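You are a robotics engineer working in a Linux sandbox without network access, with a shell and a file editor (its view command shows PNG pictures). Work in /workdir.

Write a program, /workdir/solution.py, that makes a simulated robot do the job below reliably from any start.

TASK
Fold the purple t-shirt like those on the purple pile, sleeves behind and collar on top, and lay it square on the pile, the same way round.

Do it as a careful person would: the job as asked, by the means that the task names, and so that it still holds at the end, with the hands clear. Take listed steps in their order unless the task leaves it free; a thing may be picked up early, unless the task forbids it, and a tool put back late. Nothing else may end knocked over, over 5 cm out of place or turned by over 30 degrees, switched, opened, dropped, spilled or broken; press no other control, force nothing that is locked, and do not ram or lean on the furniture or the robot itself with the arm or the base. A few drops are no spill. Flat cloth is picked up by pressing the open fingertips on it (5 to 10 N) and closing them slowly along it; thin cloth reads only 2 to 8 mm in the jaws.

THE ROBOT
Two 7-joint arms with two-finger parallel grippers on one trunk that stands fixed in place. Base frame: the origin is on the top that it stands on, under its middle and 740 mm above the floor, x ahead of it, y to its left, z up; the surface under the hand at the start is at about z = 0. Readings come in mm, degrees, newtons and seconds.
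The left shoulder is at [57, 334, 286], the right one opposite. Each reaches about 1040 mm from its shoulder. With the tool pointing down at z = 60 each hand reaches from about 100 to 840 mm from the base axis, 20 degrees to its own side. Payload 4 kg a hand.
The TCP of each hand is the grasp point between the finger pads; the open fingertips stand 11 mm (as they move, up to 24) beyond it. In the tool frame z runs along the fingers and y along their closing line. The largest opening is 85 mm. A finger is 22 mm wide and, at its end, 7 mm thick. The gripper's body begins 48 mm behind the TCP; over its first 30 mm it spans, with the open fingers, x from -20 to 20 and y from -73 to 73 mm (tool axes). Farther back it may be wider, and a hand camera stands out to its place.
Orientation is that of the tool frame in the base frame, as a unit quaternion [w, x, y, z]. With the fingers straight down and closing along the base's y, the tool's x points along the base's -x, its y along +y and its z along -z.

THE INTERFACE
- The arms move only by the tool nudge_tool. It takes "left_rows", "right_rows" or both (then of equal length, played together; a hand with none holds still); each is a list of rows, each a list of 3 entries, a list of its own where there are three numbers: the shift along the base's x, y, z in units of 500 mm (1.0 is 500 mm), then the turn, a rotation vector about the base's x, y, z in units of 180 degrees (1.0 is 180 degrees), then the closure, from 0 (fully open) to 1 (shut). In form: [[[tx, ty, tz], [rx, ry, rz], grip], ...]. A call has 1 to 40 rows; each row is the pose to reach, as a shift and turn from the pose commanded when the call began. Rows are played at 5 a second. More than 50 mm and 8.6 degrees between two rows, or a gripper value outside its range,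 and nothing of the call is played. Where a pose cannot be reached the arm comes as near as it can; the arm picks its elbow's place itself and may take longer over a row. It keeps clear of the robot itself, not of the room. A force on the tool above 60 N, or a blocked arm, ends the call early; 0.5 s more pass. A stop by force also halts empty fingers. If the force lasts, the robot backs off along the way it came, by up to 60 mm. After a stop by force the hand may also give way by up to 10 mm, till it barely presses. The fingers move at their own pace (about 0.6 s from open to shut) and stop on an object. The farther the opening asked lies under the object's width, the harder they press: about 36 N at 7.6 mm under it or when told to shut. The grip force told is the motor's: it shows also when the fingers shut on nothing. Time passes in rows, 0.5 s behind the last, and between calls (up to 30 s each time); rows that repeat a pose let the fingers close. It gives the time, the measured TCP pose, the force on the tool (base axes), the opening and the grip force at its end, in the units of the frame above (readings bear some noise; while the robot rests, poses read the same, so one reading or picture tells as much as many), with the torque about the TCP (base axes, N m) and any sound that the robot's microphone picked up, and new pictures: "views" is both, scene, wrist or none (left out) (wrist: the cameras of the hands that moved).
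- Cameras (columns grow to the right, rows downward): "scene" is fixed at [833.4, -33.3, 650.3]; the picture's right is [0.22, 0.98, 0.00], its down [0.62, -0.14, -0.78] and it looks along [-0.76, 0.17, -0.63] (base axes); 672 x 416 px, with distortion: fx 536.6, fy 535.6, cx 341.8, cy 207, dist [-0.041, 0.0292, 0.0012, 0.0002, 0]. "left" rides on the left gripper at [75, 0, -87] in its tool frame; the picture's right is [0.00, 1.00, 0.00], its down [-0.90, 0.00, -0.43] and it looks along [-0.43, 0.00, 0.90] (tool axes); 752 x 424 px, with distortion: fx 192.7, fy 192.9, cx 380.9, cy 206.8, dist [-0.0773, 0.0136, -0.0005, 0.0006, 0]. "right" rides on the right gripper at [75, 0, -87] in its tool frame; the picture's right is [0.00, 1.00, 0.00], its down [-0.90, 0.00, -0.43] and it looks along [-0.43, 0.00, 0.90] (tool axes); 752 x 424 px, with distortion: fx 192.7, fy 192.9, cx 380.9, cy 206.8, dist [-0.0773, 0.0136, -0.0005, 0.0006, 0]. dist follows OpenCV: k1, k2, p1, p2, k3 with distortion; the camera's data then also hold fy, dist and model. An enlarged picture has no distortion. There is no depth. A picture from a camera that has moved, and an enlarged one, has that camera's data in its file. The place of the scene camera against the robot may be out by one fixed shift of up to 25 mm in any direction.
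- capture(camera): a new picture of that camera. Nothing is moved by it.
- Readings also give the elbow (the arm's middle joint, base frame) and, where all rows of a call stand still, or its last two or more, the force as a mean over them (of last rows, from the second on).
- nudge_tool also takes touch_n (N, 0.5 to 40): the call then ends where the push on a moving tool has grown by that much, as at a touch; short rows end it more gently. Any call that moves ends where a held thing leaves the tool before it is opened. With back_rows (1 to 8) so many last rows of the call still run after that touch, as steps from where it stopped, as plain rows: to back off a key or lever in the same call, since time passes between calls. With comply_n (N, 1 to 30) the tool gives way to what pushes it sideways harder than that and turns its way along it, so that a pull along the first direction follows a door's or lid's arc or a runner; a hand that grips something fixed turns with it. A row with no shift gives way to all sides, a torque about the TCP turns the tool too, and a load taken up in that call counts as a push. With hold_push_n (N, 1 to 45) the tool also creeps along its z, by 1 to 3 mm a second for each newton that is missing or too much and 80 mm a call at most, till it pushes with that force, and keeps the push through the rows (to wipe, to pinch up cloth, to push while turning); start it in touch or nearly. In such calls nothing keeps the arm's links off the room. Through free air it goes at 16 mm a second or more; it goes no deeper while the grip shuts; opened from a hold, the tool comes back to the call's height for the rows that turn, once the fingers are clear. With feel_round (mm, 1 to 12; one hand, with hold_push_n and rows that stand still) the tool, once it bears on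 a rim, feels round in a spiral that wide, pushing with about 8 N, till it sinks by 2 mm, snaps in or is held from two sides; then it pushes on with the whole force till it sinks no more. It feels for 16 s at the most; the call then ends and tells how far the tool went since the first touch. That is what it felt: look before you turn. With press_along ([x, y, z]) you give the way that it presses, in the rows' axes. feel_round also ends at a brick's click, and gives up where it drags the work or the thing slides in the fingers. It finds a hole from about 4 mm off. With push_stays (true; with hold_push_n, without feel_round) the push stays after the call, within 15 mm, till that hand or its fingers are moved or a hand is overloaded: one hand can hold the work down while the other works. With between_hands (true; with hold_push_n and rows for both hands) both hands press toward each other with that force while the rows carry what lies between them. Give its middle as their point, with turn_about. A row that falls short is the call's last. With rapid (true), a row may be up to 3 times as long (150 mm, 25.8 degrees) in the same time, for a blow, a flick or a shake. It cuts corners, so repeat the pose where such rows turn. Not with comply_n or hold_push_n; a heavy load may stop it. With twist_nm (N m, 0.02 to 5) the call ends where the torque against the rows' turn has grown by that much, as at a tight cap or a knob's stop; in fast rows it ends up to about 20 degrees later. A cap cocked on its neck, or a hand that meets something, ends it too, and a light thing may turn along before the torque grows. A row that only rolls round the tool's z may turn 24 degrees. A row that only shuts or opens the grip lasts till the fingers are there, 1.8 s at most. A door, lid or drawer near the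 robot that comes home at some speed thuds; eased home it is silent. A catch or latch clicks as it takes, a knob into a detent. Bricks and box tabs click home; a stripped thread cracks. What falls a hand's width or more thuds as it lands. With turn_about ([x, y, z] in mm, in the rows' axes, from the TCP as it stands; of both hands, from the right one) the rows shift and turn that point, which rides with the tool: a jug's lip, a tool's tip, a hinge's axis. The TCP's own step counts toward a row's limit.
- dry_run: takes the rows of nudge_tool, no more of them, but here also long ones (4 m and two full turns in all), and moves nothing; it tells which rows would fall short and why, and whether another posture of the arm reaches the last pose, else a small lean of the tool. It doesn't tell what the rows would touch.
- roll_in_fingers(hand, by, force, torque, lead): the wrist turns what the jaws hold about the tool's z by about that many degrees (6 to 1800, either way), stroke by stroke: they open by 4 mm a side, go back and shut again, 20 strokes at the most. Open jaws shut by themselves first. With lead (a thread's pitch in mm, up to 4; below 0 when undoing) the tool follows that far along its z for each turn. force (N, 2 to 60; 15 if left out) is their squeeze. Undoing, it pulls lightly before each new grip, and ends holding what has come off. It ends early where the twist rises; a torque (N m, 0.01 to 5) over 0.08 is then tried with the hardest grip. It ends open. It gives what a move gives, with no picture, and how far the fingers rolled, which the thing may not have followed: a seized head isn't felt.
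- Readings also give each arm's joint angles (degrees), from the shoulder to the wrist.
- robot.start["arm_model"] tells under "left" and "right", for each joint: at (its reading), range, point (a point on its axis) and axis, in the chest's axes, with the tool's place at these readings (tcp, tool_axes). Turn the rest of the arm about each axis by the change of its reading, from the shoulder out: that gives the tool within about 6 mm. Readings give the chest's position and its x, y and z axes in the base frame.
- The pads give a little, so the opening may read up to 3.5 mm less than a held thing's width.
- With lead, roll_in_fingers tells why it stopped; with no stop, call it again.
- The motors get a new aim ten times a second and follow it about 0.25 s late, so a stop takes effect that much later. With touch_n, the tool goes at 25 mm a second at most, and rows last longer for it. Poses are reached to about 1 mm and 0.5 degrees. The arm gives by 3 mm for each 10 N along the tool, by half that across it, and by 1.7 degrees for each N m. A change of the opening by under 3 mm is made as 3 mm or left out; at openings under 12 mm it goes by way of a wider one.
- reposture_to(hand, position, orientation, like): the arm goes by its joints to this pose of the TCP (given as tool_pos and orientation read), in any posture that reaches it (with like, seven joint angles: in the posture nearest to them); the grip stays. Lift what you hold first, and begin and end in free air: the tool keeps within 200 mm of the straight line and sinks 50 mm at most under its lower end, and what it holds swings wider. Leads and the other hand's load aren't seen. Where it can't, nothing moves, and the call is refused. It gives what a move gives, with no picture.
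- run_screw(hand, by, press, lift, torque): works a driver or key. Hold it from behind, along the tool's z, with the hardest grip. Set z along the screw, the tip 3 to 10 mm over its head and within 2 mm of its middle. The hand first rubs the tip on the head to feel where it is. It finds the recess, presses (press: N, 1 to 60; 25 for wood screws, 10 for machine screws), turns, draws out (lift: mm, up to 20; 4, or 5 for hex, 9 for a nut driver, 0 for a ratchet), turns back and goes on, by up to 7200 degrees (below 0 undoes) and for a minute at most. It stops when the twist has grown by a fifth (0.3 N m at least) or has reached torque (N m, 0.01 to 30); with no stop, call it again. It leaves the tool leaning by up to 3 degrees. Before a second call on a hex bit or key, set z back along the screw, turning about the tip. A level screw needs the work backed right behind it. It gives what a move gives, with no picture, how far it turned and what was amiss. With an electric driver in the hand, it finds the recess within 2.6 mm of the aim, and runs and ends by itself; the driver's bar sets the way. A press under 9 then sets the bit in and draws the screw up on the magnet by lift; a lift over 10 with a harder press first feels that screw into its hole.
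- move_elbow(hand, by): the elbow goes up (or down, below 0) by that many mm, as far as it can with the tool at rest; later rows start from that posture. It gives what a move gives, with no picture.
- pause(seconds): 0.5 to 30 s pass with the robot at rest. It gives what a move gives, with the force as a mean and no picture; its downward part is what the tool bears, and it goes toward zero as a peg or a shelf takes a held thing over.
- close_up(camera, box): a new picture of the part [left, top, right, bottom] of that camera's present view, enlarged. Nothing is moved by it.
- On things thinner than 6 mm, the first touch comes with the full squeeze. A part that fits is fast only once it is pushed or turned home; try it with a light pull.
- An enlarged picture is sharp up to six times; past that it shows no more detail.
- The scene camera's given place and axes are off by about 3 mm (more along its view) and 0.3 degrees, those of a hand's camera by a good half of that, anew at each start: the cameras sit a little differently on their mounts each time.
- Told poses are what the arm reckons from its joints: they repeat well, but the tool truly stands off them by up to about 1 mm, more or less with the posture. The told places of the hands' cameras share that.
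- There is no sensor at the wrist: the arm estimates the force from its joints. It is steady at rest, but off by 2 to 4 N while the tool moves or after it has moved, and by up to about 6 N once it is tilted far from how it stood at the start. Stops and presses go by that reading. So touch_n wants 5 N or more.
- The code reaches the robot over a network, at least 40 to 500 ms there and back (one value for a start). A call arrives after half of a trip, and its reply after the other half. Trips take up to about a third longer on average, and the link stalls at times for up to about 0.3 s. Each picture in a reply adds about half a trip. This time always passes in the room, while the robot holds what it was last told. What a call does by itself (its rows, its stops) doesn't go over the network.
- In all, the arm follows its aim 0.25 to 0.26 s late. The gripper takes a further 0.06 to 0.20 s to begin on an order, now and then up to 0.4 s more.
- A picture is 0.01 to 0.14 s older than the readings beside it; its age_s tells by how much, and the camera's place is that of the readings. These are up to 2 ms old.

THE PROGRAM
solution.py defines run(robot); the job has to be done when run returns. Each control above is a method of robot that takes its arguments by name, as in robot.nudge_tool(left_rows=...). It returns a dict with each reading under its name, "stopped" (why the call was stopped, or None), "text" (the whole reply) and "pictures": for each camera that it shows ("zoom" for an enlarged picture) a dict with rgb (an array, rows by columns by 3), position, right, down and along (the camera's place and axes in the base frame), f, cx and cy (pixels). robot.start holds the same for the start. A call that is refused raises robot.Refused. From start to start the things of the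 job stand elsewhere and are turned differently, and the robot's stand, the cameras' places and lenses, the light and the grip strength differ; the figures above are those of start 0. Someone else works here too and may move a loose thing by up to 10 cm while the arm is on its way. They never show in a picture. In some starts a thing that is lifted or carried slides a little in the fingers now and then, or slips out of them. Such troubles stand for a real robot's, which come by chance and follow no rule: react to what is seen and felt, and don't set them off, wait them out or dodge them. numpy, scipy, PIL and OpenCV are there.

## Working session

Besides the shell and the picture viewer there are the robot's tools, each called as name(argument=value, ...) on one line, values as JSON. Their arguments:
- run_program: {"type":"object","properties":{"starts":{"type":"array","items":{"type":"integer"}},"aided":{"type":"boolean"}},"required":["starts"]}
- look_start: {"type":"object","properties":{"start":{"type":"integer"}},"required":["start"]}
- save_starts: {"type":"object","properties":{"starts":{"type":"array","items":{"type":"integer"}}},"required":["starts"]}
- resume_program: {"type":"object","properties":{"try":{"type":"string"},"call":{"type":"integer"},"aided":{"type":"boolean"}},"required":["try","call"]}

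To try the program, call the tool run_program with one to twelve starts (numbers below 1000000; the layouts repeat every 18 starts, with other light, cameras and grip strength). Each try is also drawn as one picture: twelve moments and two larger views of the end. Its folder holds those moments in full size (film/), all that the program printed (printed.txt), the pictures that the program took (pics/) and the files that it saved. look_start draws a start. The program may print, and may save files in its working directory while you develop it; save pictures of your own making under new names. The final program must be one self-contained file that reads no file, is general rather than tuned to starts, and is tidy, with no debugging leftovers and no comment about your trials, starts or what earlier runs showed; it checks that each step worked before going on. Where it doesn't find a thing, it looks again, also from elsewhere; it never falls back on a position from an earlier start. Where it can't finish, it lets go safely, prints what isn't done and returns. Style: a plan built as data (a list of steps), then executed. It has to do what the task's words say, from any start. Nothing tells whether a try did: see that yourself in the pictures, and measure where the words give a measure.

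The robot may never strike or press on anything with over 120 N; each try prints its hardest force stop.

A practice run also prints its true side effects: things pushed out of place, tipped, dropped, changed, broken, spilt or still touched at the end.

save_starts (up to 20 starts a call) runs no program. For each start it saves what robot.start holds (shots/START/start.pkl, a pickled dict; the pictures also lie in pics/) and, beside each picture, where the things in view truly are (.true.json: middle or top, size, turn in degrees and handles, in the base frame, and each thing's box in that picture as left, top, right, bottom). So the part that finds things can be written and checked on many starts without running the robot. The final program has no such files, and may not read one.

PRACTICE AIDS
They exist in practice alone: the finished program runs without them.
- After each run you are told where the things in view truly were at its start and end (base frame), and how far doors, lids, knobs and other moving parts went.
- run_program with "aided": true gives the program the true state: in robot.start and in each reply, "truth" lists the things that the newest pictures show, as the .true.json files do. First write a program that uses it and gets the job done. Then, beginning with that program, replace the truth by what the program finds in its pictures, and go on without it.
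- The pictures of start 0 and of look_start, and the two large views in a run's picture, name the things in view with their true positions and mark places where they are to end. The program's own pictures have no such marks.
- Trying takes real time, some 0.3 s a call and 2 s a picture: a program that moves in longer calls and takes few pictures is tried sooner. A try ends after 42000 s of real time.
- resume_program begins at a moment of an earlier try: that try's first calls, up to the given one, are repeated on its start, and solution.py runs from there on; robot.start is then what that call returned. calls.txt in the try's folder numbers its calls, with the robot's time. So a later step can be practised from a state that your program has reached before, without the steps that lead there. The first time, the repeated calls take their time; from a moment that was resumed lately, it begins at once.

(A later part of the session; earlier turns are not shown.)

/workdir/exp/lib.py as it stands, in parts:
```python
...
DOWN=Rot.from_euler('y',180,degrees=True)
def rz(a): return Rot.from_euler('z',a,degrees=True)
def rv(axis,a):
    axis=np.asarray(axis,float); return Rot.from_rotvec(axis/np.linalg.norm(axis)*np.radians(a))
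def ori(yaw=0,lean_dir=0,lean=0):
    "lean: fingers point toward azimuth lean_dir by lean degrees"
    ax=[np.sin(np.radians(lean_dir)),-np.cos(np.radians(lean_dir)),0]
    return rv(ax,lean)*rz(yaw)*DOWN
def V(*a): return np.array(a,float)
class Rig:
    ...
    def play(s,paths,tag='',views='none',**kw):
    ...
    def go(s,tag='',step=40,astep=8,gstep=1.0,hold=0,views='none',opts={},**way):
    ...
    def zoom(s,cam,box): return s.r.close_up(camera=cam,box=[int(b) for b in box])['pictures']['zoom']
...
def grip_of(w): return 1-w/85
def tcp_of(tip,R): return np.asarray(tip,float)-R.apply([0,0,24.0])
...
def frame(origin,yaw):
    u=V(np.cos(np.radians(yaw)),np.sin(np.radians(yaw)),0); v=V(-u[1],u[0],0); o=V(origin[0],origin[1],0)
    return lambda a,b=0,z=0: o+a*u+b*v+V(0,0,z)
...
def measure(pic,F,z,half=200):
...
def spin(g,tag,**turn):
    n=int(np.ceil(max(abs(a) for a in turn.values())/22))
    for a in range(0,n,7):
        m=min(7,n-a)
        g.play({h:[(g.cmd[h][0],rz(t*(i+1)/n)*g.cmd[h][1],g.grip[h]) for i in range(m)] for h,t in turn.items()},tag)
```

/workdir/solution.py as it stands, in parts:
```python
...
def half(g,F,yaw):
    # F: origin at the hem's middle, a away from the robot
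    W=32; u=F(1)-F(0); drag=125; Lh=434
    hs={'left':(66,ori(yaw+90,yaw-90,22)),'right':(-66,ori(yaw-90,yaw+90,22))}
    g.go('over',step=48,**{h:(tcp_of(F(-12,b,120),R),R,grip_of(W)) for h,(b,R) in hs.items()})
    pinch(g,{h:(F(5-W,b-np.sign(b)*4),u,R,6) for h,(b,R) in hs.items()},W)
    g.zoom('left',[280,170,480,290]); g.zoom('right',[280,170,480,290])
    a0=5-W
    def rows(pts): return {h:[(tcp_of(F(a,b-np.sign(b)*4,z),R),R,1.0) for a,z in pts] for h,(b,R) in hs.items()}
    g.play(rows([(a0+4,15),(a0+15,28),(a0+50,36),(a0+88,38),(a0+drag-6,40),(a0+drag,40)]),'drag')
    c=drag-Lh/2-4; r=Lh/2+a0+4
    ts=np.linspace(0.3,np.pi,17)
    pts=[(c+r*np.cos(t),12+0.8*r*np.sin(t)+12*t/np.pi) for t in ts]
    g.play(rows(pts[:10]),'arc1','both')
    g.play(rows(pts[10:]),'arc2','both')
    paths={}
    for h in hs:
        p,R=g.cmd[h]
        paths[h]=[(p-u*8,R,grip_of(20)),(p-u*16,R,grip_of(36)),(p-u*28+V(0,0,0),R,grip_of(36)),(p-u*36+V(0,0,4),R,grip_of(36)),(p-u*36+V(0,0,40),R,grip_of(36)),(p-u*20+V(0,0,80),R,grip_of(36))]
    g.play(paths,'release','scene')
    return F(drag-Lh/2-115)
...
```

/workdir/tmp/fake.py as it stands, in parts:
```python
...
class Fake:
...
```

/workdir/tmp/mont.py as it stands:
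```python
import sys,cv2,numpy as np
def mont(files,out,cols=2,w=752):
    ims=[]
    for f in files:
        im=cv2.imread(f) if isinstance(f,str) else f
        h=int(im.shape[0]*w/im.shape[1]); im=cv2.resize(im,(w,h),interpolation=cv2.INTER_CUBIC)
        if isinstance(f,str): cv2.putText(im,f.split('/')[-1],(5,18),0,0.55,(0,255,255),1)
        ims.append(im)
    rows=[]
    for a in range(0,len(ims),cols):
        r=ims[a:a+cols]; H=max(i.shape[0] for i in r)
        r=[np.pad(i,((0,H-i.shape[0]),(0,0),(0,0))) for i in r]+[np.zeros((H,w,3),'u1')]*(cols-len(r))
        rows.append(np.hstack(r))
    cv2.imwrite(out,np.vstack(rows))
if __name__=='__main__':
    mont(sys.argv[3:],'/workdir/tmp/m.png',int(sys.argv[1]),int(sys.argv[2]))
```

```bash
cd /workdir/runs/004_start12; head -32 printed.txt | cut -c1-190; cd pics; ls *.png | tr '\n' ' '
```

```text
[39.1 / 8] over stop=None
     left p=[569.3, 70.5, 141.3] cmd=[569.6  71.1 142.3] F=[0.7, 0.4, -0.6] open=31.5 gf=0.1 q=[8.1, 40.4, -12.9, 85.6, -16.7, 48.0, 80.0]
     right p=[578.0, -78.5, 141.8] cmd=[578.5 -78.6 142.3] F=[0.7, -0.7, -0.4] open=31.5 gf=0.1 q=[1.6, 44.2, -22.7, 80.6, -7.6, 52.5, 80.1]
[40.5 / 17] approach stop=None
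     left p=[571.3, 66.1, 33.4] cmd=[570.8  67.2  33.4] F=[-1.5, 1.7, -0.8] open=32.1 gf=0.2 q=[7.3, 51.0, -14.9, 89.1, -16.7, 34.6, 84.1]
     right p=[579.3, -74.2, 33.4] cmd=[579.2 -74.5  33.4] F=[0.9, -0.3, 1.2] open=31.5 gf=0.1 q=[2.0, 54.2, -22.5, 84.5, -6.1, 39.3, 83.1]
[43.2 / 84] pinch stop=None
     left p=[559.4, 61.7, 29.7] cmd=[559.4  61.7  29.7] F=[1.5, 0.9, 7.5] open=4.5 gf=6.4 q=[7.7, 50.5, -15.5, 91.9, -16.9, 31.6, 84.1]
     right p=[566.9, -71.3, 29.4] cmd=[566.9 -71.3  29.4] F=[3.8, 0.0, 7.7] open=2.7 gf=32.4 q=[2.1, 53.5, -22.8, 87.7, -6.3, 36.3, 82.6]
      drift left [-2.8  0.8 -4.8]
      drift right [-2.1 -0.4 -4.2]
[45.5 / 204] drag stop=None
     left p=[676.8, 74.5, 57.5] cmd=[676.8  74.5  57.5] F=[-1.4, 0.7, -1.0] open=3.9 gf=3.9 q=[7.4, 59.1, -12.2, 62.5, -13.3, 53.5, 80.6]
     right p=[685.9, -68.5, 58.1] cmd=[685.9 -68.5  58.1] F=[0.7, -0.3, 0.4] open=2.4 gf=32.6 q=[5.1, 63.4, -20.4, 54.5, -3.8, 59.8, 81.4]
[48.9 / 338] arc1 stop=None
     left p=[424.3, 58.7, 188.8] cmd=[423.6  58.5 188.4] F=[0.5, 1.3, -0.8] open=3.9 gf=4.0 q=[9.6, 22.3, -18.1, 108.8, -19.3, 40.7, 74.7]
     right p=[432.6, -82.6, 187.7] cmd=[432.1 -83.3 188.4] F=[2.2, -0.2, -0.4] open=2.4 gf=33.0 q=[-1.8, 25.3, -28.5, 106.5, -12.7, 43.9, 78.7]
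      drift right [-0.4  1.1 -1.5]
[51.0 / 429] arc2 stop=None
     left p=[292.2, 50.5, 46.7] cmd=[292.3  50.7  46.3] F=[-1.5, 0.8, 0.8] open=3.9 gf=3.8 q=[11.5, 37.1, -32.6, 136.9, -27.3, -4.2, 78.3]
     right p=[300.3, -90.0, 44.8] cmd=[300.3 -90.   44.8] F=[1.4, 0.4, 0.3] open=2.4 gf=32.5 q=[1.5, 37.7, -33.7, 137.3, -16.8, 0.5, 82.7]
[53.3 / 488] release stop=None
     left p=[272.5, 49.3, 126.9] cmd=[272.3  49.5 126.3] F=[-1.0, 0.4, -0.8] open=36.0 gf=0.0 q=[13.5, 18.9, -30.4, 135.1, -25.9, 14.2, 69.9]
     right p=[280.8, -91.6, 125.4] cmd=[280.3 -91.2 124.8] F=[1.5, -0.5, -1.2] open=36.3 gf=0.1 q=[-6.4, 21.5, -43.1, 135.7, -14.7, 17.6, 74.1]
[55.9 / 497] look stop=None
     left p=[375.7, 54.6, 299.5] cmd=[375.2  54.6 300. ] F=[-0.3, 1.4, -1.7] open=85.2 gf=0.0 q=[30.9, 16.8, -13.5, 88.5, 4.0, 75.5, 41.8]
     right p=[430.3, -300.3, 200.2] cmd=[ 430. -300.  200.] F=[1.6, 0.4, 0.0] open=84.9 gf=0.1 q=[-29.1, 19.4, -32.4, 109.0, 0.3, 54.2, 88.0]
   measured centre [377.2 -13.4   0. ] dyaw 1.0 size 217.7 193.5
[57.9 / 506] over stop=None
     left p=[467.9, -6.3, 143.5] cmd=[467.8  -6.4 144. ] F=[-0.6, 0.8, -1.5] open=42.3 gf=0.0 q=[32.7, 39.1, -11.3, 82.5, 8.1, 59.5, 39.9]
[59.8 / 537] approach stop=None
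     left p=[468.4, -6.1, 39.6] cmd=[468.8  -6.4  39. ] F=[-0.1, 0.7, -0.3] open=42.3 gf=0.0 q=[33.4, 47.8, -10.0, 87.8, 10.2, 45.4, 38.3]
024_left.png 024_right.png 024_scene.png 029_zoom.png 030_zoom.png 032_left.png 032_right.png 032_scene.png 033_left.png 033_right.png 033_scene.png 034_scene.png 035_left.png 035_right.png 035_scene.png 036_zoom.png 041_zoom.png 042_left.png 042_scene.png 043_zoom.png 044_right.png 045_scene.png 046_left.png 046_scene.png 047_scene.png 048_left.png 048_scene.png 049_scene.png 050_left.png 050_scene.png 051_zoom.png 052_zoom.png 
```

View /workdir/runs/004_start12/film.png

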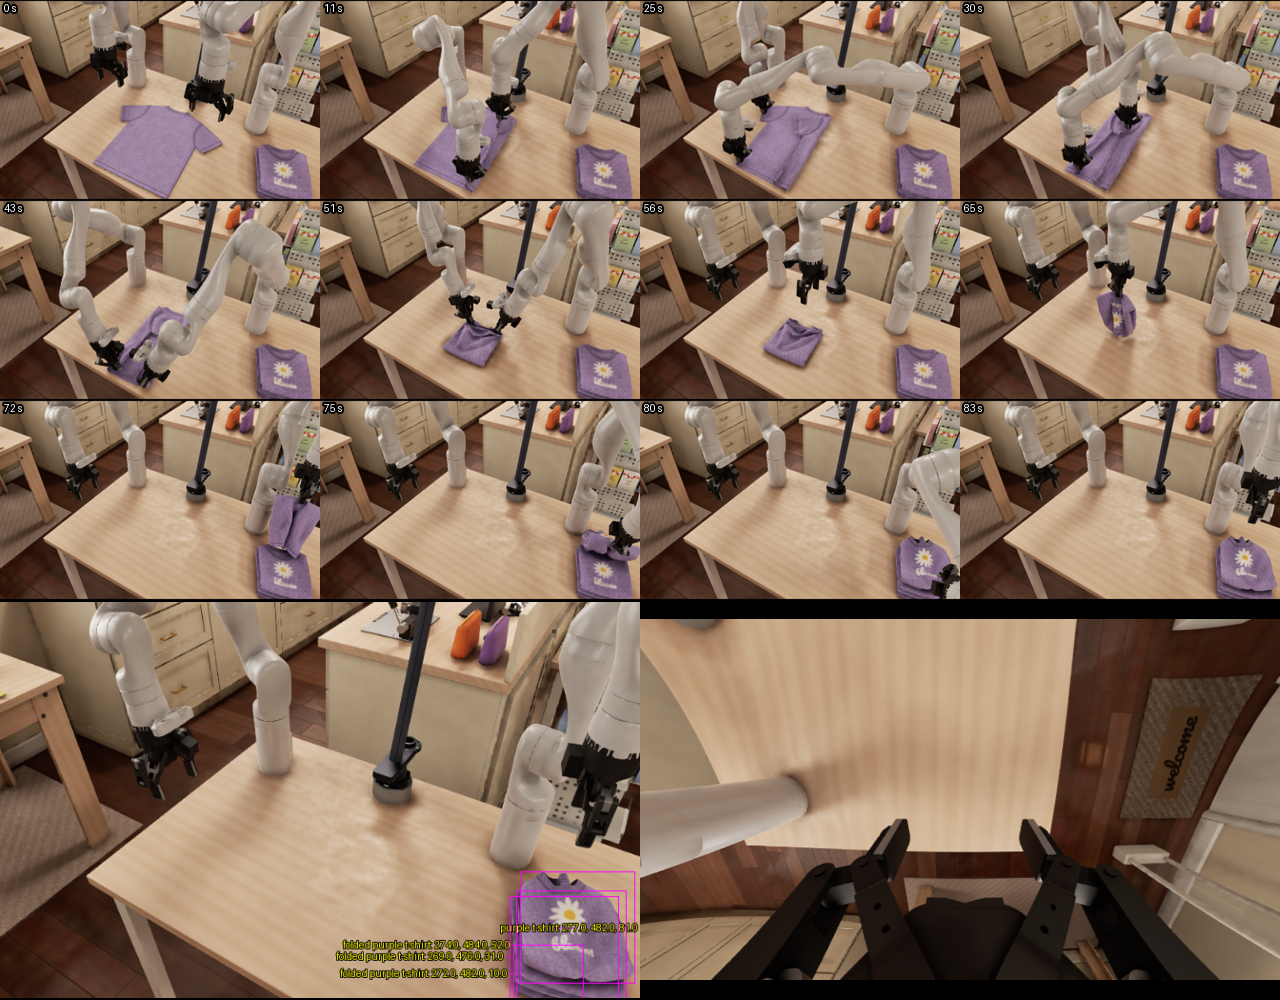

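```bash
cd /workdir/runs/004_start12/pics; python3 /workdir/tmp/mont.py 3 640 029_zoom.png 030_zoom.png 032_scene.png 033_left.png 036_zoom.png 041_zoom.png 043_zoom.png 044_right.png 045_scene.png 046_scene.png 051_zoom.png 052_zoom.png
```

```text
(no output)
```

View /workdir/tmp/m.png

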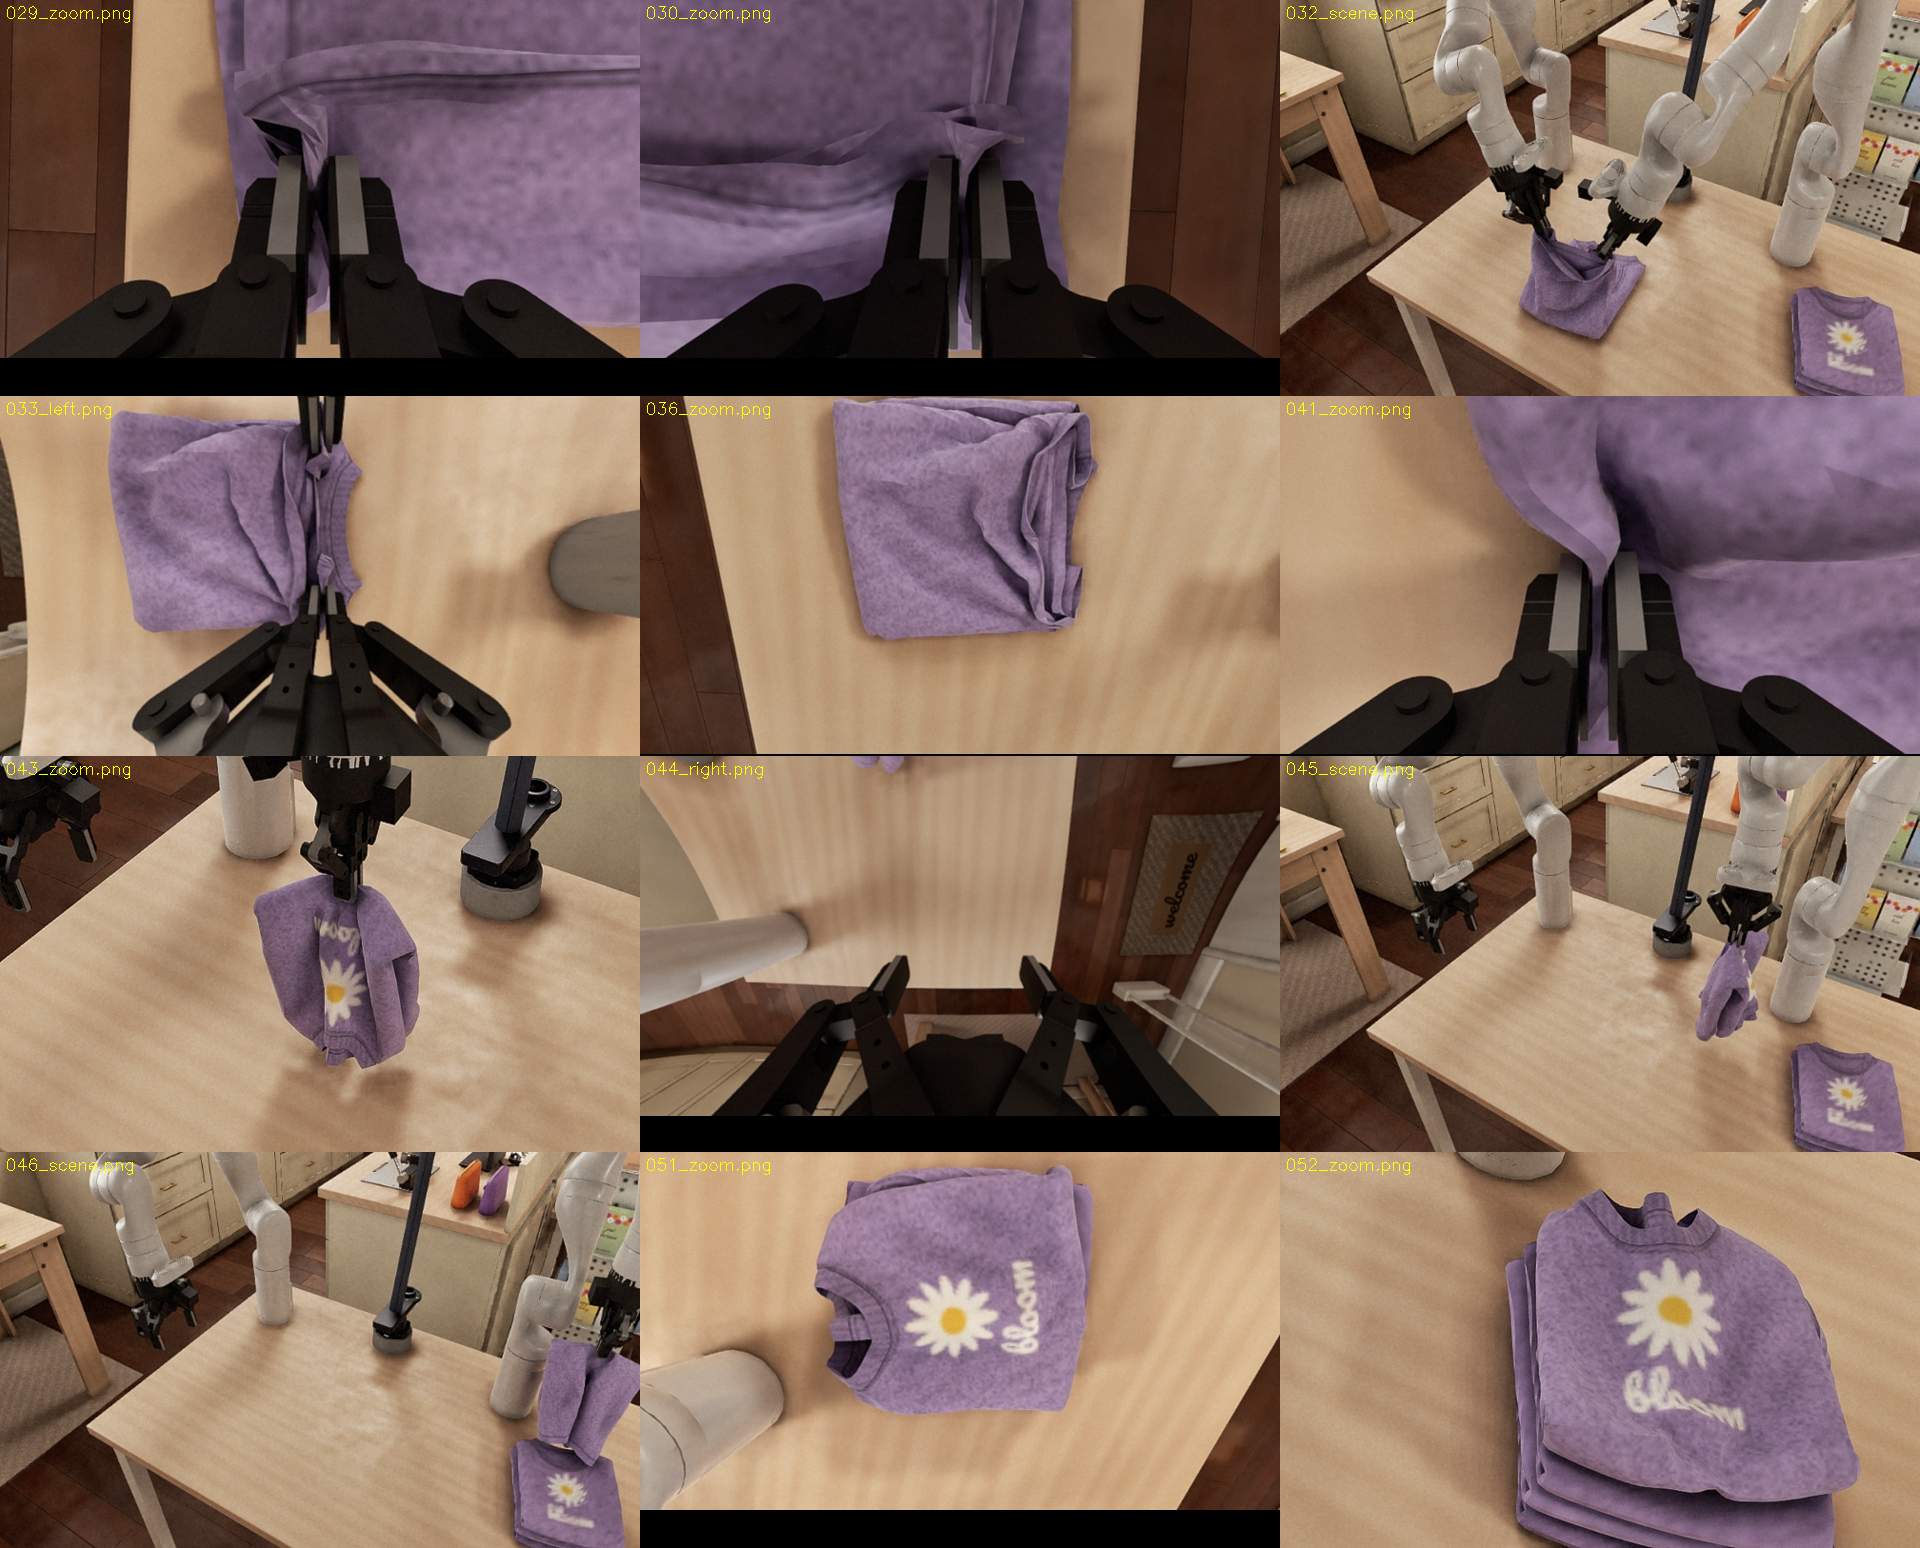

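```bash
cd /workdir; cat >> exp/lib.py <<'E'
def within_reach(h,tip,R,far=715,near=256):
    S=V(60,330 if h=='left' else -330,286)
    for _ in range(90):
        z=R.apply([0,0,1]); d=tip-333.5*z-S; D=np.linalg.norm(d)
        if near<=D<=far: break
        ax=np.cross(z,d)*(1 if D>far else -1)
        R=rv(ax,1)*R
    return R
def tilted(yaw,F,fwd,left):
    "tool yawed, then leaning with the fingers toward +b by left and toward +a by fwd degrees"
    u=F(1)-F(0); v=F(0,1)-F(0)
    return rv(v,-fwd)*rv(u,left)*rz(yaw)*DOWN
def dense(g,way,step=40,astep=8):
    "hand -> list of (tip,R,grip) to rows"
    cur={h:(*g.cmd[h],g.grip[h]) for h in way}; paths={h:[] for h in way}
    for k in range(len(next(iter(way.values())))):
        nx={h:(tcp_of(way[h][k][0],way[h][k][1]),)+tuple(way[h][k][1:]) for h in way}
        n=max(int(np.ceil(max(np.linalg.norm(nx[h][0]-cur[h][0])/step,np.degrees((nx[h][1]*cur[h][1].inv()).magnitude())/astep,1e-6))) for h in way)
        for h in way:
            rvv=(nx[h][1]*cur[h][1].inv()).as_rotvec()
            for i in range(1,n+1):
                t=i/n; paths[h].append((cur[h][0]+t*(nx[h][0]-cur[h][0]),Rot.from_rotvec(rvv*t)*cur[h][1],nx[h][2]))
        cur=nx
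    return paths
def pinch2(g,spots,W=32,push=8,views='none'):
    way={}
    for h,(P,out,R,zc) in spots.items():
        c=P+out*W/2; c[2]=0
        low=11*abs(R.apply([1,0,0])[2])
        way[h]=[(tcp_of(c+V(0,0,50),R),R,grip_of(W)),(tcp_of(c+V(0,0,zc+low),R),R,grip_of(W))]
    g.go('approach',step=45,views=views,**way)
    paths={}
    for h,(P,out,R,zc) in spots.items():
        p=g.cmd[h][0]
        paths[h]=[(p,R,grip_of(W))]*3+[(p-out*(W/2-2)*t,R,grip_of(W*(1-t))) for t in (0.25,0.5,0.75,1,1)]
    g.play(paths,'pinch',views,hold_push_n=push)
E
cat > exp/e4.py <<'E'
def half(g,F,yaw):
    W=34; u=F(1)-F(0); drag=115; Lh=430
    hs={'left':(70,yaw+270),'right':(-70,yaw-270)}
    g.go('apart',step=48,left=(V(480,170,220),ori(yaw),grip_of(W)),right=(V(480,-170,220),ori(yaw),grip_of(W)))
    spin(g,'spin',left=270,right=-270)
    Rs={h:tilted(y,F,-6,0) for h,(b,y) in hs.items()}
    g.go('over',step=48,**{h:(tcp_of(F(-12,b,100),Rs[h]),Rs[h],grip_of(W)) for h,(b,y) in hs.items()})
    pinch2(g,{h:(F(6-W,b),u,Rs[h],4) for h,(b,y) in hs.items()},W)
    g.zoom('left',[280,170,480,290]); g.zoom('right',[280,170,480,290])
    a0=6-W
    def rows(pts,gr=1.0): return dense(g,{h:[(F(a,b,z),tilted(y,F,l,0),gr) for a,z,l in pts] for h,(b,y) in hs.items()},48)
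    g.play(rows([(a0+4,15,-6),(a0+15,26,-8),(a0+50,30,-10),(a0+85,30,-10),(a0+drag-6,30,-10),(a0+drag,30,-10)]),'drag')
    c=drag+8-Lh/2; r=Lh/2+a0
    ts=np.linspace(0.3,np.pi,17)
    pts=[(c+r*np.cos(t),12+0.8*r*np.sin(t)+12*t/np.pi,-10+40*t/np.pi) for t in ts]
    g.play(rows(pts[:10]),'arc1','both')
    g.play(rows(pts[10:]),'arc2','both')
    paths={}
    for h in hs:
        p,R=g.cmd[h]
        paths[h]=[(p+V(0,0,3),R,grip_of(16)),(p-u*4+V(0,0,5),R,grip_of(28)),(p-u*20+V(0,0,5),R,grip_of(28)),(p-u*36+V(0,0,8),R,grip_of(28)),(p-u*36+V(0,0,45),R,grip_of(28)),(p-u*20+V(0,0,85),R,grip_of(28))]
    g.play(paths,'release','scene')
    return F(c-112)
def look(g,c,yaw,y):
    P=frame(c,yaw); R=ori(y)
    g.go('look',step=48,left=(P(0,0,330)-R.apply([75,0,0])*1.4,R,0),views='both')
    g.zoom('left',[260,70,500,230])
    g.zoom('scene',[220,240,420,370])
    c,dy,L,Wd=measure(g.last['pictures']['left'],P,10)
    return c,yaw+dy,L,Wd
def turn(g,c,yaw,y):
    R=ori(y)
    g.go('down',step=45,left=[(V(c[0],c[1],90),R,0),(V(c[0],c[1],30),R,0)])
    p=g.cmd['left'][0]
    g.play({'left':[(p,R,0)]*5},'press','scene',hold_push_n=8)
    p,R=g.cmd['left']
    g.play({'left':[(p,rz(a)*R,0) for a in (4,12,22,34,46,58,70,82,90)]},'turn1','scene',hold_push_n=8)
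    p,R=g.cmd['left']
    g.play({'left':[(p,rz(a)*R,0) for a in (4,12,22,34,46,58,70,82,90)]},'turn2','scene',hold_push_n=8)
    g.go('up',left=(g.cmd['left'][0]+V(0,0,80),None,None))
def carry(g,c,yaw,L,pile,pyaw,top):
    # the fold lies toward the robot
    F=frame(c,yaw); u=F(1)-F(0); W=42
    hs={'left':(76,270,0),'right':(-76,-90,14)}
    Rs={h:tilted(yaw+y,F,10,l) for h,(b,y,l) in hs.items()}
    g.go('over',step=48,**{h:(tcp_of(F(-L/2+17,b,110),Rs[h]),Rs[h],grip_of(W)) for h,(b,y,l) in hs.items()})
    a0=-L/2-5+W; Lf=L-W+10
    pinch2(g,{h:(F(a0,b),-u,Rs[h],8) for h,(b,y,l) in hs.items()},W,push=9)
    g.zoom('left',[280,170,480,290]); g.zoom('right',[280,170,480,290])
    def rows(pts):
        way={h:[] for h in hs}
        for G,gy,a,z,fw in pts:
            for h,(b,y,l) in hs.items():
                way[h].append((G(a,b,z),within_reach(h,G(a,b,z),tilted(gy+y,G,fw,l)),1.0))
        return dense(g,way,45)
    g.play(rows([(F,yaw,a0+0.5*Lf*(1-np.cos(t)),10+(Lf+60)*np.sin(t),10*np.cos(t)) for t in np.linspace(0,np.pi/2,12)[1:]]),'lift','both')
    g.zoom('scene',[160,130,480,330])
    P=frame(pile,pyaw); pu=P(1)-P(0); a1=-115
    p0=F(a0+0.5*Lf,0,Lf+70); p1=P(a1-20,0,top+Lf+25); pts=[]
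    for t in np.linspace(0,1,19)[1:]:
        s=t*t*(3-2*t); y=yaw+(pyaw-yaw)*s; q=p0+(p1-p0)*s+V(60*np.sin(np.pi*s),0,0)
        pts.append((frame(q,y),y,0,p0[2]+(p1[2]-p0[2])*min(1,3*t),0))
    g.play(rows(pts[:10]),'swing1','scene')
    g.play(rows(pts[10:]),'swing2','both')
    aE=115-(L-Lf)+4
    pts=[(a1-20,top+Lf+5,0),(a1-20,top+Lf-15,0),(a1+5,top+Lf-18,4),(a1+30,top+Lf-22,9),(a1+58,top+Lf-34,14)]
    for t in np.linspace(0,1,9)[1:]:
        pts.append((a1+58+(aE-a1-58)*(t+0.15*np.sin(np.pi*t)),top+16+(Lf-50)*(1-t),14+21*t))
    pts=[(P,pyaw,a,z,-l) for a,z,l in pts]
    g.play(rows(pts[:7]),'lay1','scene')
    g.play(rows(pts[7:]),'lay2','both')
    way={}
    for h,(b,y,l) in hs.items():
        R=g.cmd[h][1]
        way[h]=[(P(aE+da,b,top+16+dz),within_reach(h,P(aE+da,b,top+16+dz),R),grip_of(w)) for da,dz,w in ((0,2,20),(4,4,36),(20,6,36),(40,14,36),(45,55,36),(40,95,36))]
    g.play(dense(g,way,48),'release','scene')
    R2=ori(pyaw+270)
    g.go('look',step=48,left=(P(0,-100,330),R2,0),right=(V(450,-100,250),ori(-90),0),views='both')
    g.zoom('left',[260,60,500,230])
    g.zoom('scene',[470,270,672,416])
def run(robot):
    g=Rig(robot)
    yaw=3.4; F=frame((586,-3),yaw)
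    c=half(g,F,yaw)
    g.go('apart',step=48,left=(V(400,130,240),ori(yaw+270),0),right=(V(430,-300,200),ori(-270),0))
    spin(g,'spin',left=-270,right=180)
    c,yaw,L,Wd=look(g,c,yaw,yaw)
    turn(g,c,yaw,yaw)
    c,yaw2,L2,Wd2=look(g,c,yaw,yaw+180)
    if abs(L2-L)>20 or abs(Wd2-Wd)>20: return
    spin(g,'spin',left=90)
    carry(g,c,yaw2,L2,(273,484),15,62)
E
cat exp/lib.py exp/e4.py > solution.py
cat > tmp/chk.py <<'E'
import sys; sys.path.insert(0,'/workdir/tmp')
from fake import *
m=runpy.run_path('/workdir/solution.py')
m['run'].__globals__['measure']=lambda pic,F,z:(F(0),0,235,190)
m['run'](Fake(12,{'left':(V(330,150,300),ori(0,180,15)),'right':(V(330,-150,300),ori(0,180,15))}))
E
python3 tmp/chk.py | grep -v '^     ' | paste - - 
```

```text
   clearance (214, 15, 15, 0)	[1.5 / 0] apart stop=None
   clearance (141, 15, 15, 4)	[3.6 / 0] spin stop=None
   clearance (219, 15, 15, 0)	[5.5 / 0] spin stop=None
   clearance (50, 15, 15, 3)	[7.0 / 0] over stop=None
   clearance (50, 15, 15, 0)	[8.5 / 0] approach stop=None
   clearance (50, 15, 15, 0)	[10.8 / 0] pinch stop=None
   clearance (49, 15, 15, 0)	[12.7 / 0] drag stop=None
   clearance (49, 15, 15, 0)	[15.4 / 0] arc1 stop=None
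   clearance (49, 15, 15, 0)	[17.5 / 0] arc2 stop=None
   clearance (-998, 0, 0, 2)	[19.4 / 0] release stop=None
   clearance (97, 15, 15, 0)	[21.3 / 1] apart stop=None
   clearance (260, 15, 15, 0)	[23.4 / 1] spin stop=None
   clearance (253, 15, 15, 2)	[25.3 / 1] spin stop=None
   clearance (175, 15, 15, 3)	[26.8 / 1] look stop=None
   clearance (147, 15, 15, 3)	[29.1 / 1] down stop=None
   clearance (147, 15, 15, 0)	[30.8 / 1] press stop=None
   clearance (142, 15, 15, 5)	[33.3 / 1] turn1 stop=None
   clearance (142, 15, 15, 3)	[35.8 / 1] turn2 stop=None
   clearance (144, 15, 15, 1)	[36.9 / 1] up stop=None
   clearance (142, 15, 15, 0)	[38.8 / 1] look stop=None
   clearance (183, 15, 15, 0)	[40.5 / 1] spin stop=None
   clearance (44, 15, 15, 5)	[42.4 / 1] over stop=None
   clearance (-998, 0, 0, 1)	[43.7 / 1] approach stop=None
   clearance (-998, 0, 0, 0)	[46.0 / 1] pinch stop=None
   clearance (44, 15, 15, 0)	[48.9 / 1] lift stop=None
   clearance (44, 15, 15, 0)	[51.8 / 1] swing1 stop=None
   clearance (39, 15, 15, 9)	[54.5 / 1] swing2 stop=None
   clearance (35, 30, 15, 1)	[56.6 / 2] lay1 stop=None
   clearance (82, 15, 15, 0)	[58.5 / 2] lay2 stop=None
   clearance (108, 15, 15, 0)	[60.4 / 2] release stop=None
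   clearance (141, 15, 15, 0)	[63.5 / 2] look stop=None
```

```bash
cd /workdir; python3 - <<'E'
s=open('exp/e4.py').read()
s=s.replace("[(p,rz(a)*R,0) for a in","[(p+V(0.4*a,0.15*a,0),rz(a)*R,0) for a in")
s=s.replace("    c,yaw2,L2,Wd2=look(g,c,yaw,yaw+180)","    c,yaw2,L2,Wd2=look(g,c+V(72,27,0),yaw,yaw+180)")
s=s.replace("-10+40*t/np.pi","-10+36*t/np.pi").replace("drag=115","drag=125")
s=s.replace("(a0+85,30,-10)","(a0+88,30,-10)")
open('exp/e4.py','w').write(s)
E
cat exp/lib.py exp/e4.py > solution.py; python3 tmp/chk.py | grep -v '^     ' | paste - - | grep -n -- '-99\|LIMIT'
```

```text
7:   clearance (-998, 0, 0, 4)	[12.7 / 0] drag stop=None
17:!!! ROW LIMIT left 2 4.272001872658765 9.999999999999991	!!! ROW LIMIT left 3 5.126402247190529 12.000000000000004
18:!!! ROW LIMIT left 4 5.126402247190476 12.000000000000004	!!! ROW LIMIT left 5 5.126402247190529 12.00000000000002
19:!!! ROW LIMIT left 6 5.12640224719053 11.999999999999982	!!! ROW LIMIT left 7 5.126402247190529 12.00000000000002
21:!!! ROW LIMIT left 2 4.272001872658765 10.000000000000004	!!! ROW LIMIT left 3 5.126402247190529 12.000000000000009
22:!!! ROW LIMIT left 4 5.126402247190476 11.999999999999972	!!! ROW LIMIT left 5 5.126402247190529 12.000000000000027
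23:!!! ROW LIMIT left 6 5.12640224719053 11.999999999999972	!!! ROW LIMIT left 7 5.126402247190529 12.000000000000023
```

```bash
cd /workdir; python3 - <<'E'
s=open('exp/e4.py').read()
s=s.replace("(4,12,22,34,46,58,70,82,90)","np.linspace(0,90,12)[1:]")
s=s.replace("(a0+15,26,-8),(a0+50,30,-10),(a0+88,30,-10),(a0+drag-6,30,-10),(a0+drag,30,-10)","(a0+15,26,-6),(a0+50,30,-4),(a0+88,30,-2),(a0+drag-6,30,0),(a0+drag,30,0)").replace("-10+36*t/np.pi","-4+30*t/np.pi")
open('exp/e4.py','w').write(s)
E
cat exp/lib.py exp/e4.py > solution.py; python3 tmp/chk.py | grep -v '^     ' | paste - - | grep -n -- '-99\|LIMIT'
```

```text
(no output)
```

resume_program(try="003_start12", call=18, aided=true)

```text
start 12: the program ran to its end; ended at 118 s after 42 calls; force stops 0; side effects: none; picture: runs/005_start12/film.png
truly, at the start (base frame, mm): purple t-shirt middle [354.0, -15.0, 2.0], its own corners (two of the hem, then the upper outer ends) [[575.0, 165.0, 2.0], [595.0, -168.0, 2.0], [254.0, -274.0, 3.0], [224.0, 230.0, 3.0]], the middle of its top edge [151.0, -27.0, 2.0], 100% lying open; folded purple t-shirt middle [273.0, 484.0, 52.0], turned 105.0 degrees; folded purple t-shirt middle [268.0, 476.0, 31.0], turned 106.0 degrees; folded purple t-shirt middle [272.0, 481.0, 10.0], turned 104.0 degrees
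truly, at the end (base frame, mm): purple t-shirt middle [288.0, 483.0, 73.0], its own corners (two of the hem, then the upper outer ends) [[209.0, 391.0, 68.0], [166.0, 517.0, 72.0], [271.0, 445.0, 68.0], [250.0, 519.0, 78.0]], the middle of its top edge [177.0, 453.0, 64.0], 29% lying open; folded purple t-shirt middle [273.0, 484.0, 52.0], turned 105.0 degrees; folded purple t-shirt middle [268.0, 476.0, 31.0], turned 106.0 degrees; folded purple t-shirt middle [272.0, 481.0, 10.0], turned 104.0 degrees
.2 gf=16.3 q=[26.5, 35.9, -9.3, 128.7, 42.1, -0.8, 14.9]
      drift left [ 0.4  1.5 -4.8]
      drift right [ 0.2 -0.3 -4. ]
[97.7 / 1363] lift stop=None
     left p=[489.3, 81.6, 273.6] cmd=[489.3  81.6 273.6] F=[-1.1, -0.5, -1.9] open=7.5 gf=14.0 q=[45.7, 28.1, 25.9, 77.7, -12.1, 77.0, -108.7]
     right p=[486.1, -78.0, 273.7] cmd=[486.1 -78.  273.7] F=[1.1, 0.6, -1.2] open=6.9 gf=14.9 q=[-9.5, 31.8, -52.5, 84.5, 14.8, 66.5, 47.2]
[101.0 / 1467] swing1 stop=None
     left p=[332.7, 338.0, 295.6] cmd=[333.4 338.7 295.4] F=[-0.1, -1.1, -0.7] open=7.5 gf=13.4 q=[34.8, -5.1, 33.8, 112.9, 3.2, 71.5, -100.6]
     right p=[356.3, 182.4, 293.7] cmd=[356.2 182.5 294.7] F=[0.8, 0.6, 0.9] open=6.9 gf=15.1 q=[32.1, 39.8, -47.8, 65.2, 22.4, 73.4, 24.7]
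      drift right [ 0.8 -1.3  0.3]
[104.7 / 1608] swing2 stop=None
     left p=[123.0, 522.1, 295.8] cmd=[122.9 522.5 295.4] F=[0.1, -1.5, -1.0] open=7.5 gf=13.3 q=[20.0, -37.4, 47.6, 121.5, 27.1, 86.4, -86.0]
     right p=[164.6, 368.7, 295.0] cmd=[164.6 368.7 295. ] F=[2.1, 0.4, 0.5] open=6.9 gf=14.4 q=[69.5, 54.6, -40.7, 30.5, 28.8, 86.9, 15.5]
      drift left [-0.5  0.5  1.4]
[108.8 / 1955] lay1 stop=None
     left p=[254.9, 558.5, 202.9] cmd=[254.9 558.5 202.9] F=[-0.9, 1.1, -0.9] open=7.5 gf=13.0 q=[-5.9, 23.1, 47.7, 109.3, -5.4, 70.0, -49.1]
     right p=[292.2, 400.3, 199.6] cmd=[293.5 399.8 200. ] F=[3.6, -0.3, -0.1] open=6.9 gf=15.1 q=[53.9, 67.6, -49.3, 27.5, 23.0, 75.8, 27.4]
[110.7 / 2136] lay2 stop=None
     left p=[350.4, 583.0, 96.6] cmd=[350.7 583.5  97.7] F=[-0.8, -1.5, -0.4] open=7.5 gf=13.3 q=[-11.6, 54.1, 39.4, 84.0, -13.4, 82.6, -53.2]
     right p=[382.2, 419.8, 97.3] cmd=[383.5 419.6  96.7] F=[2.6, -0.2, -0.2] open=6.9 gf=15.3 q=[45.1, 79.0, -52.3, 28.7, 17.9, 60.2, 33.6]
      drift left [ 0.8 -0.8 -1.5]
      drift right [ 0.3  0.  -1.7]
[113.5 / 2252] release stop=None
     left p=[390.1, 593.0, 191.2] cmd=[390.1 593.  191.2] F=[0.1, 1.8, -0.9] open=36.3 gf=0.0 q=[-12.5, 50.4, 40.2, 69.6, -10.9, 99.3, -54.5]
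     right p=[420.5, 428.0, 189.0] cmd=[420.5 428.  189. ] F=[2.3, 0.0, -0.8] open=36.0 gf=0.1 q=[44.2, 73.1, -51.8, 26.1, 16.7, 60.7, 32.3]
      drift right [-0.9  1.2  1.2]
[117.4 / 2279] look stop=None
     left p=[298.4, 388.4, 330.2] cmd=[298.9 387.4 330. ] F=[-0.4, 1.8, -0.2] open=85.2 gf=0.1 q=[27.4, -11.8, 33.2, 110.9, 6.5, 79.0, -101.1]
     right p=[449.1, -98.8, 251.2] cmd=[449.1 -98.8 251.2] F=[0.3, -0.1, 0.0] open=85.2 gf=0.0 q=[-1.3, 30.8, -50.6, 87.8, 24.3, 72.9, 37.6]
```

```bash
cd /workdir/runs/005_start12; ls ..; grep -v 'cmd=' printed.txt | cut -c1-190; grep -A2 pinch printed.txt | cut -c1-190; cd pics; ls *.png | tr '\n' ' '
```

```text
002_start12
003_start12
003_start8
004_start12
005_start12
[38.2 / 7] apart stop=None
[41.0 / 17] spin stop=None
[43.9 / 28] spin stop=None
      drift left [-1.7 -0.1 -0.8]
[45.4 / 32] over stop=None
      drift left [ 0.6 -0.4  1.3]
[46.8 / 49] approach stop=None
[49.0 / 119] pinch stop=None
      drift left [-2.6  0.9 -6. ]
      drift right [-2.1 -1.  -5.4]
[51.2 / 197] drag stop=None
[54.5 / 303] arc1 stop=None
      drift left [ 0.6 -2.   0.7]
[59.1 / 489] arc2 stop=None
[61.6 / 589] release stop=None
[64.3 / 600] apart stop=None
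      drift right [0.  1.  1.2]
[66.9 / 613] spin stop=None
      drift left [-0.1  0.9 -1.2]
[69.4 / 624] spin stop=None
[71.0 / 632] look stop=None
   measured centre [392.7 -23.1   0. ] dyaw 0.5 size 216.8 196.0
[73.9 / 666] down stop=None
[75.5 / 740] press stop=None
[78.5 / 902] turn1 stop=None
[81.5 / 989] turn2 stop=None
      drift left [-1.7  2.5 -4.2]
[82.6 / 1014] up stop=None
      drift left [ 1.6 -0.2 -1.1]
[85.2 / 1024] look stop=None
   measured centre [466.5   4.5   0. ] dyaw -5.0 size 216.4 193.8
[87.6 / 1033] spin stop=None
[90.2 / 1042] over stop=None
      drift left [-1.   0.3  2. ]
[92.3 / 1078] approach stop=None
[94.5 / 1170] pinch stop=None
      drift left [ 0.4  1.5 -4.8]
      drift right [ 0.2 -0.3 -4. ]
[97.7 / 1363] lift stop=None
[101.0 / 1467] swing1 stop=None
      drift right [ 0.8 -1.3  0.3]
[104.7 / 1608] swing2 stop=None
      drift left [-0.5  0.5  1.4]
[108.8 / 1955] lay1 stop=None
[110.7 / 2136] lay2 stop=None
      drift left [ 0.8 -0.8 -1.5]
      drift right [ 0.3  0.  -1.7]
[113.5 / 2252] release stop=None
      drift right [-0.9  1.2  1.2]
[117.4 / 2279] look stop=None
[49.0 / 119] pinch stop=None
     left p=[561.0, 65.0, 27.2] cmd=[561.   65.   27.2] F=[2.0, 0.1, 6.4] open=6.0 gf=6.8 q=[42.7, 58.0, 33.3, 73.9, -34.2, 63.3, -96.8]
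     right p=[567.8, -73.9, 26.8] cmd=[567.8 -73.9  26.8] F=[3.0, -0.4, 7.8] open=8.4 gf=3.7 q=[55.6, 73.8, 73.7, 73.7, -68.0, 84.9, -73.2]
--
[94.5 / 1170] pinch stop=None
     left p=[390.1, 80.5, 31.2] cmd=[390.1  80.5  31.2] F=[-3.5, 1.4, 9.4] open=8.1 gf=14.5 q=[54.1, 36.8, 17.1, 121.3, -14.0, 15.6, -116.8]
     right p=[388.0, -73.3, 31.5] cmd=[388.  -73.3  31.5] F=[-2.2, -0.8, 9.4] open=7.2 gf=16.3 q=[26.5, 35.9, -9.3, 128.7, 42.1, -0.8, 14.9]
025_left.png 025_right.png 025_scene.png 034_zoom.png 035_zoom.png 037_left.png 037_right.png 037_scene.png 038_left.png 038_right.png 038_scene.png 039_scene.png 044_left.png 044_scene.png 045_zoom.png 046_zoom.png 048_scene.png 049_scene.png 050_scene.png 052_left.png 052_scene.png 053_zoom.png 054_zoom.png 060_zoom.png 061_zoom.png 062_left.png 062_right.png 062_scene.png 063_zoom.png 064_scene.png 065_left.png 065_right.png 065_scene.png 066_scene.png 067_left.png 067_right.png 067_scene.png 068_scene.png 069_left.png 069_right.png 069_scene.png 070_zoom.png 071_zoom.png 
```

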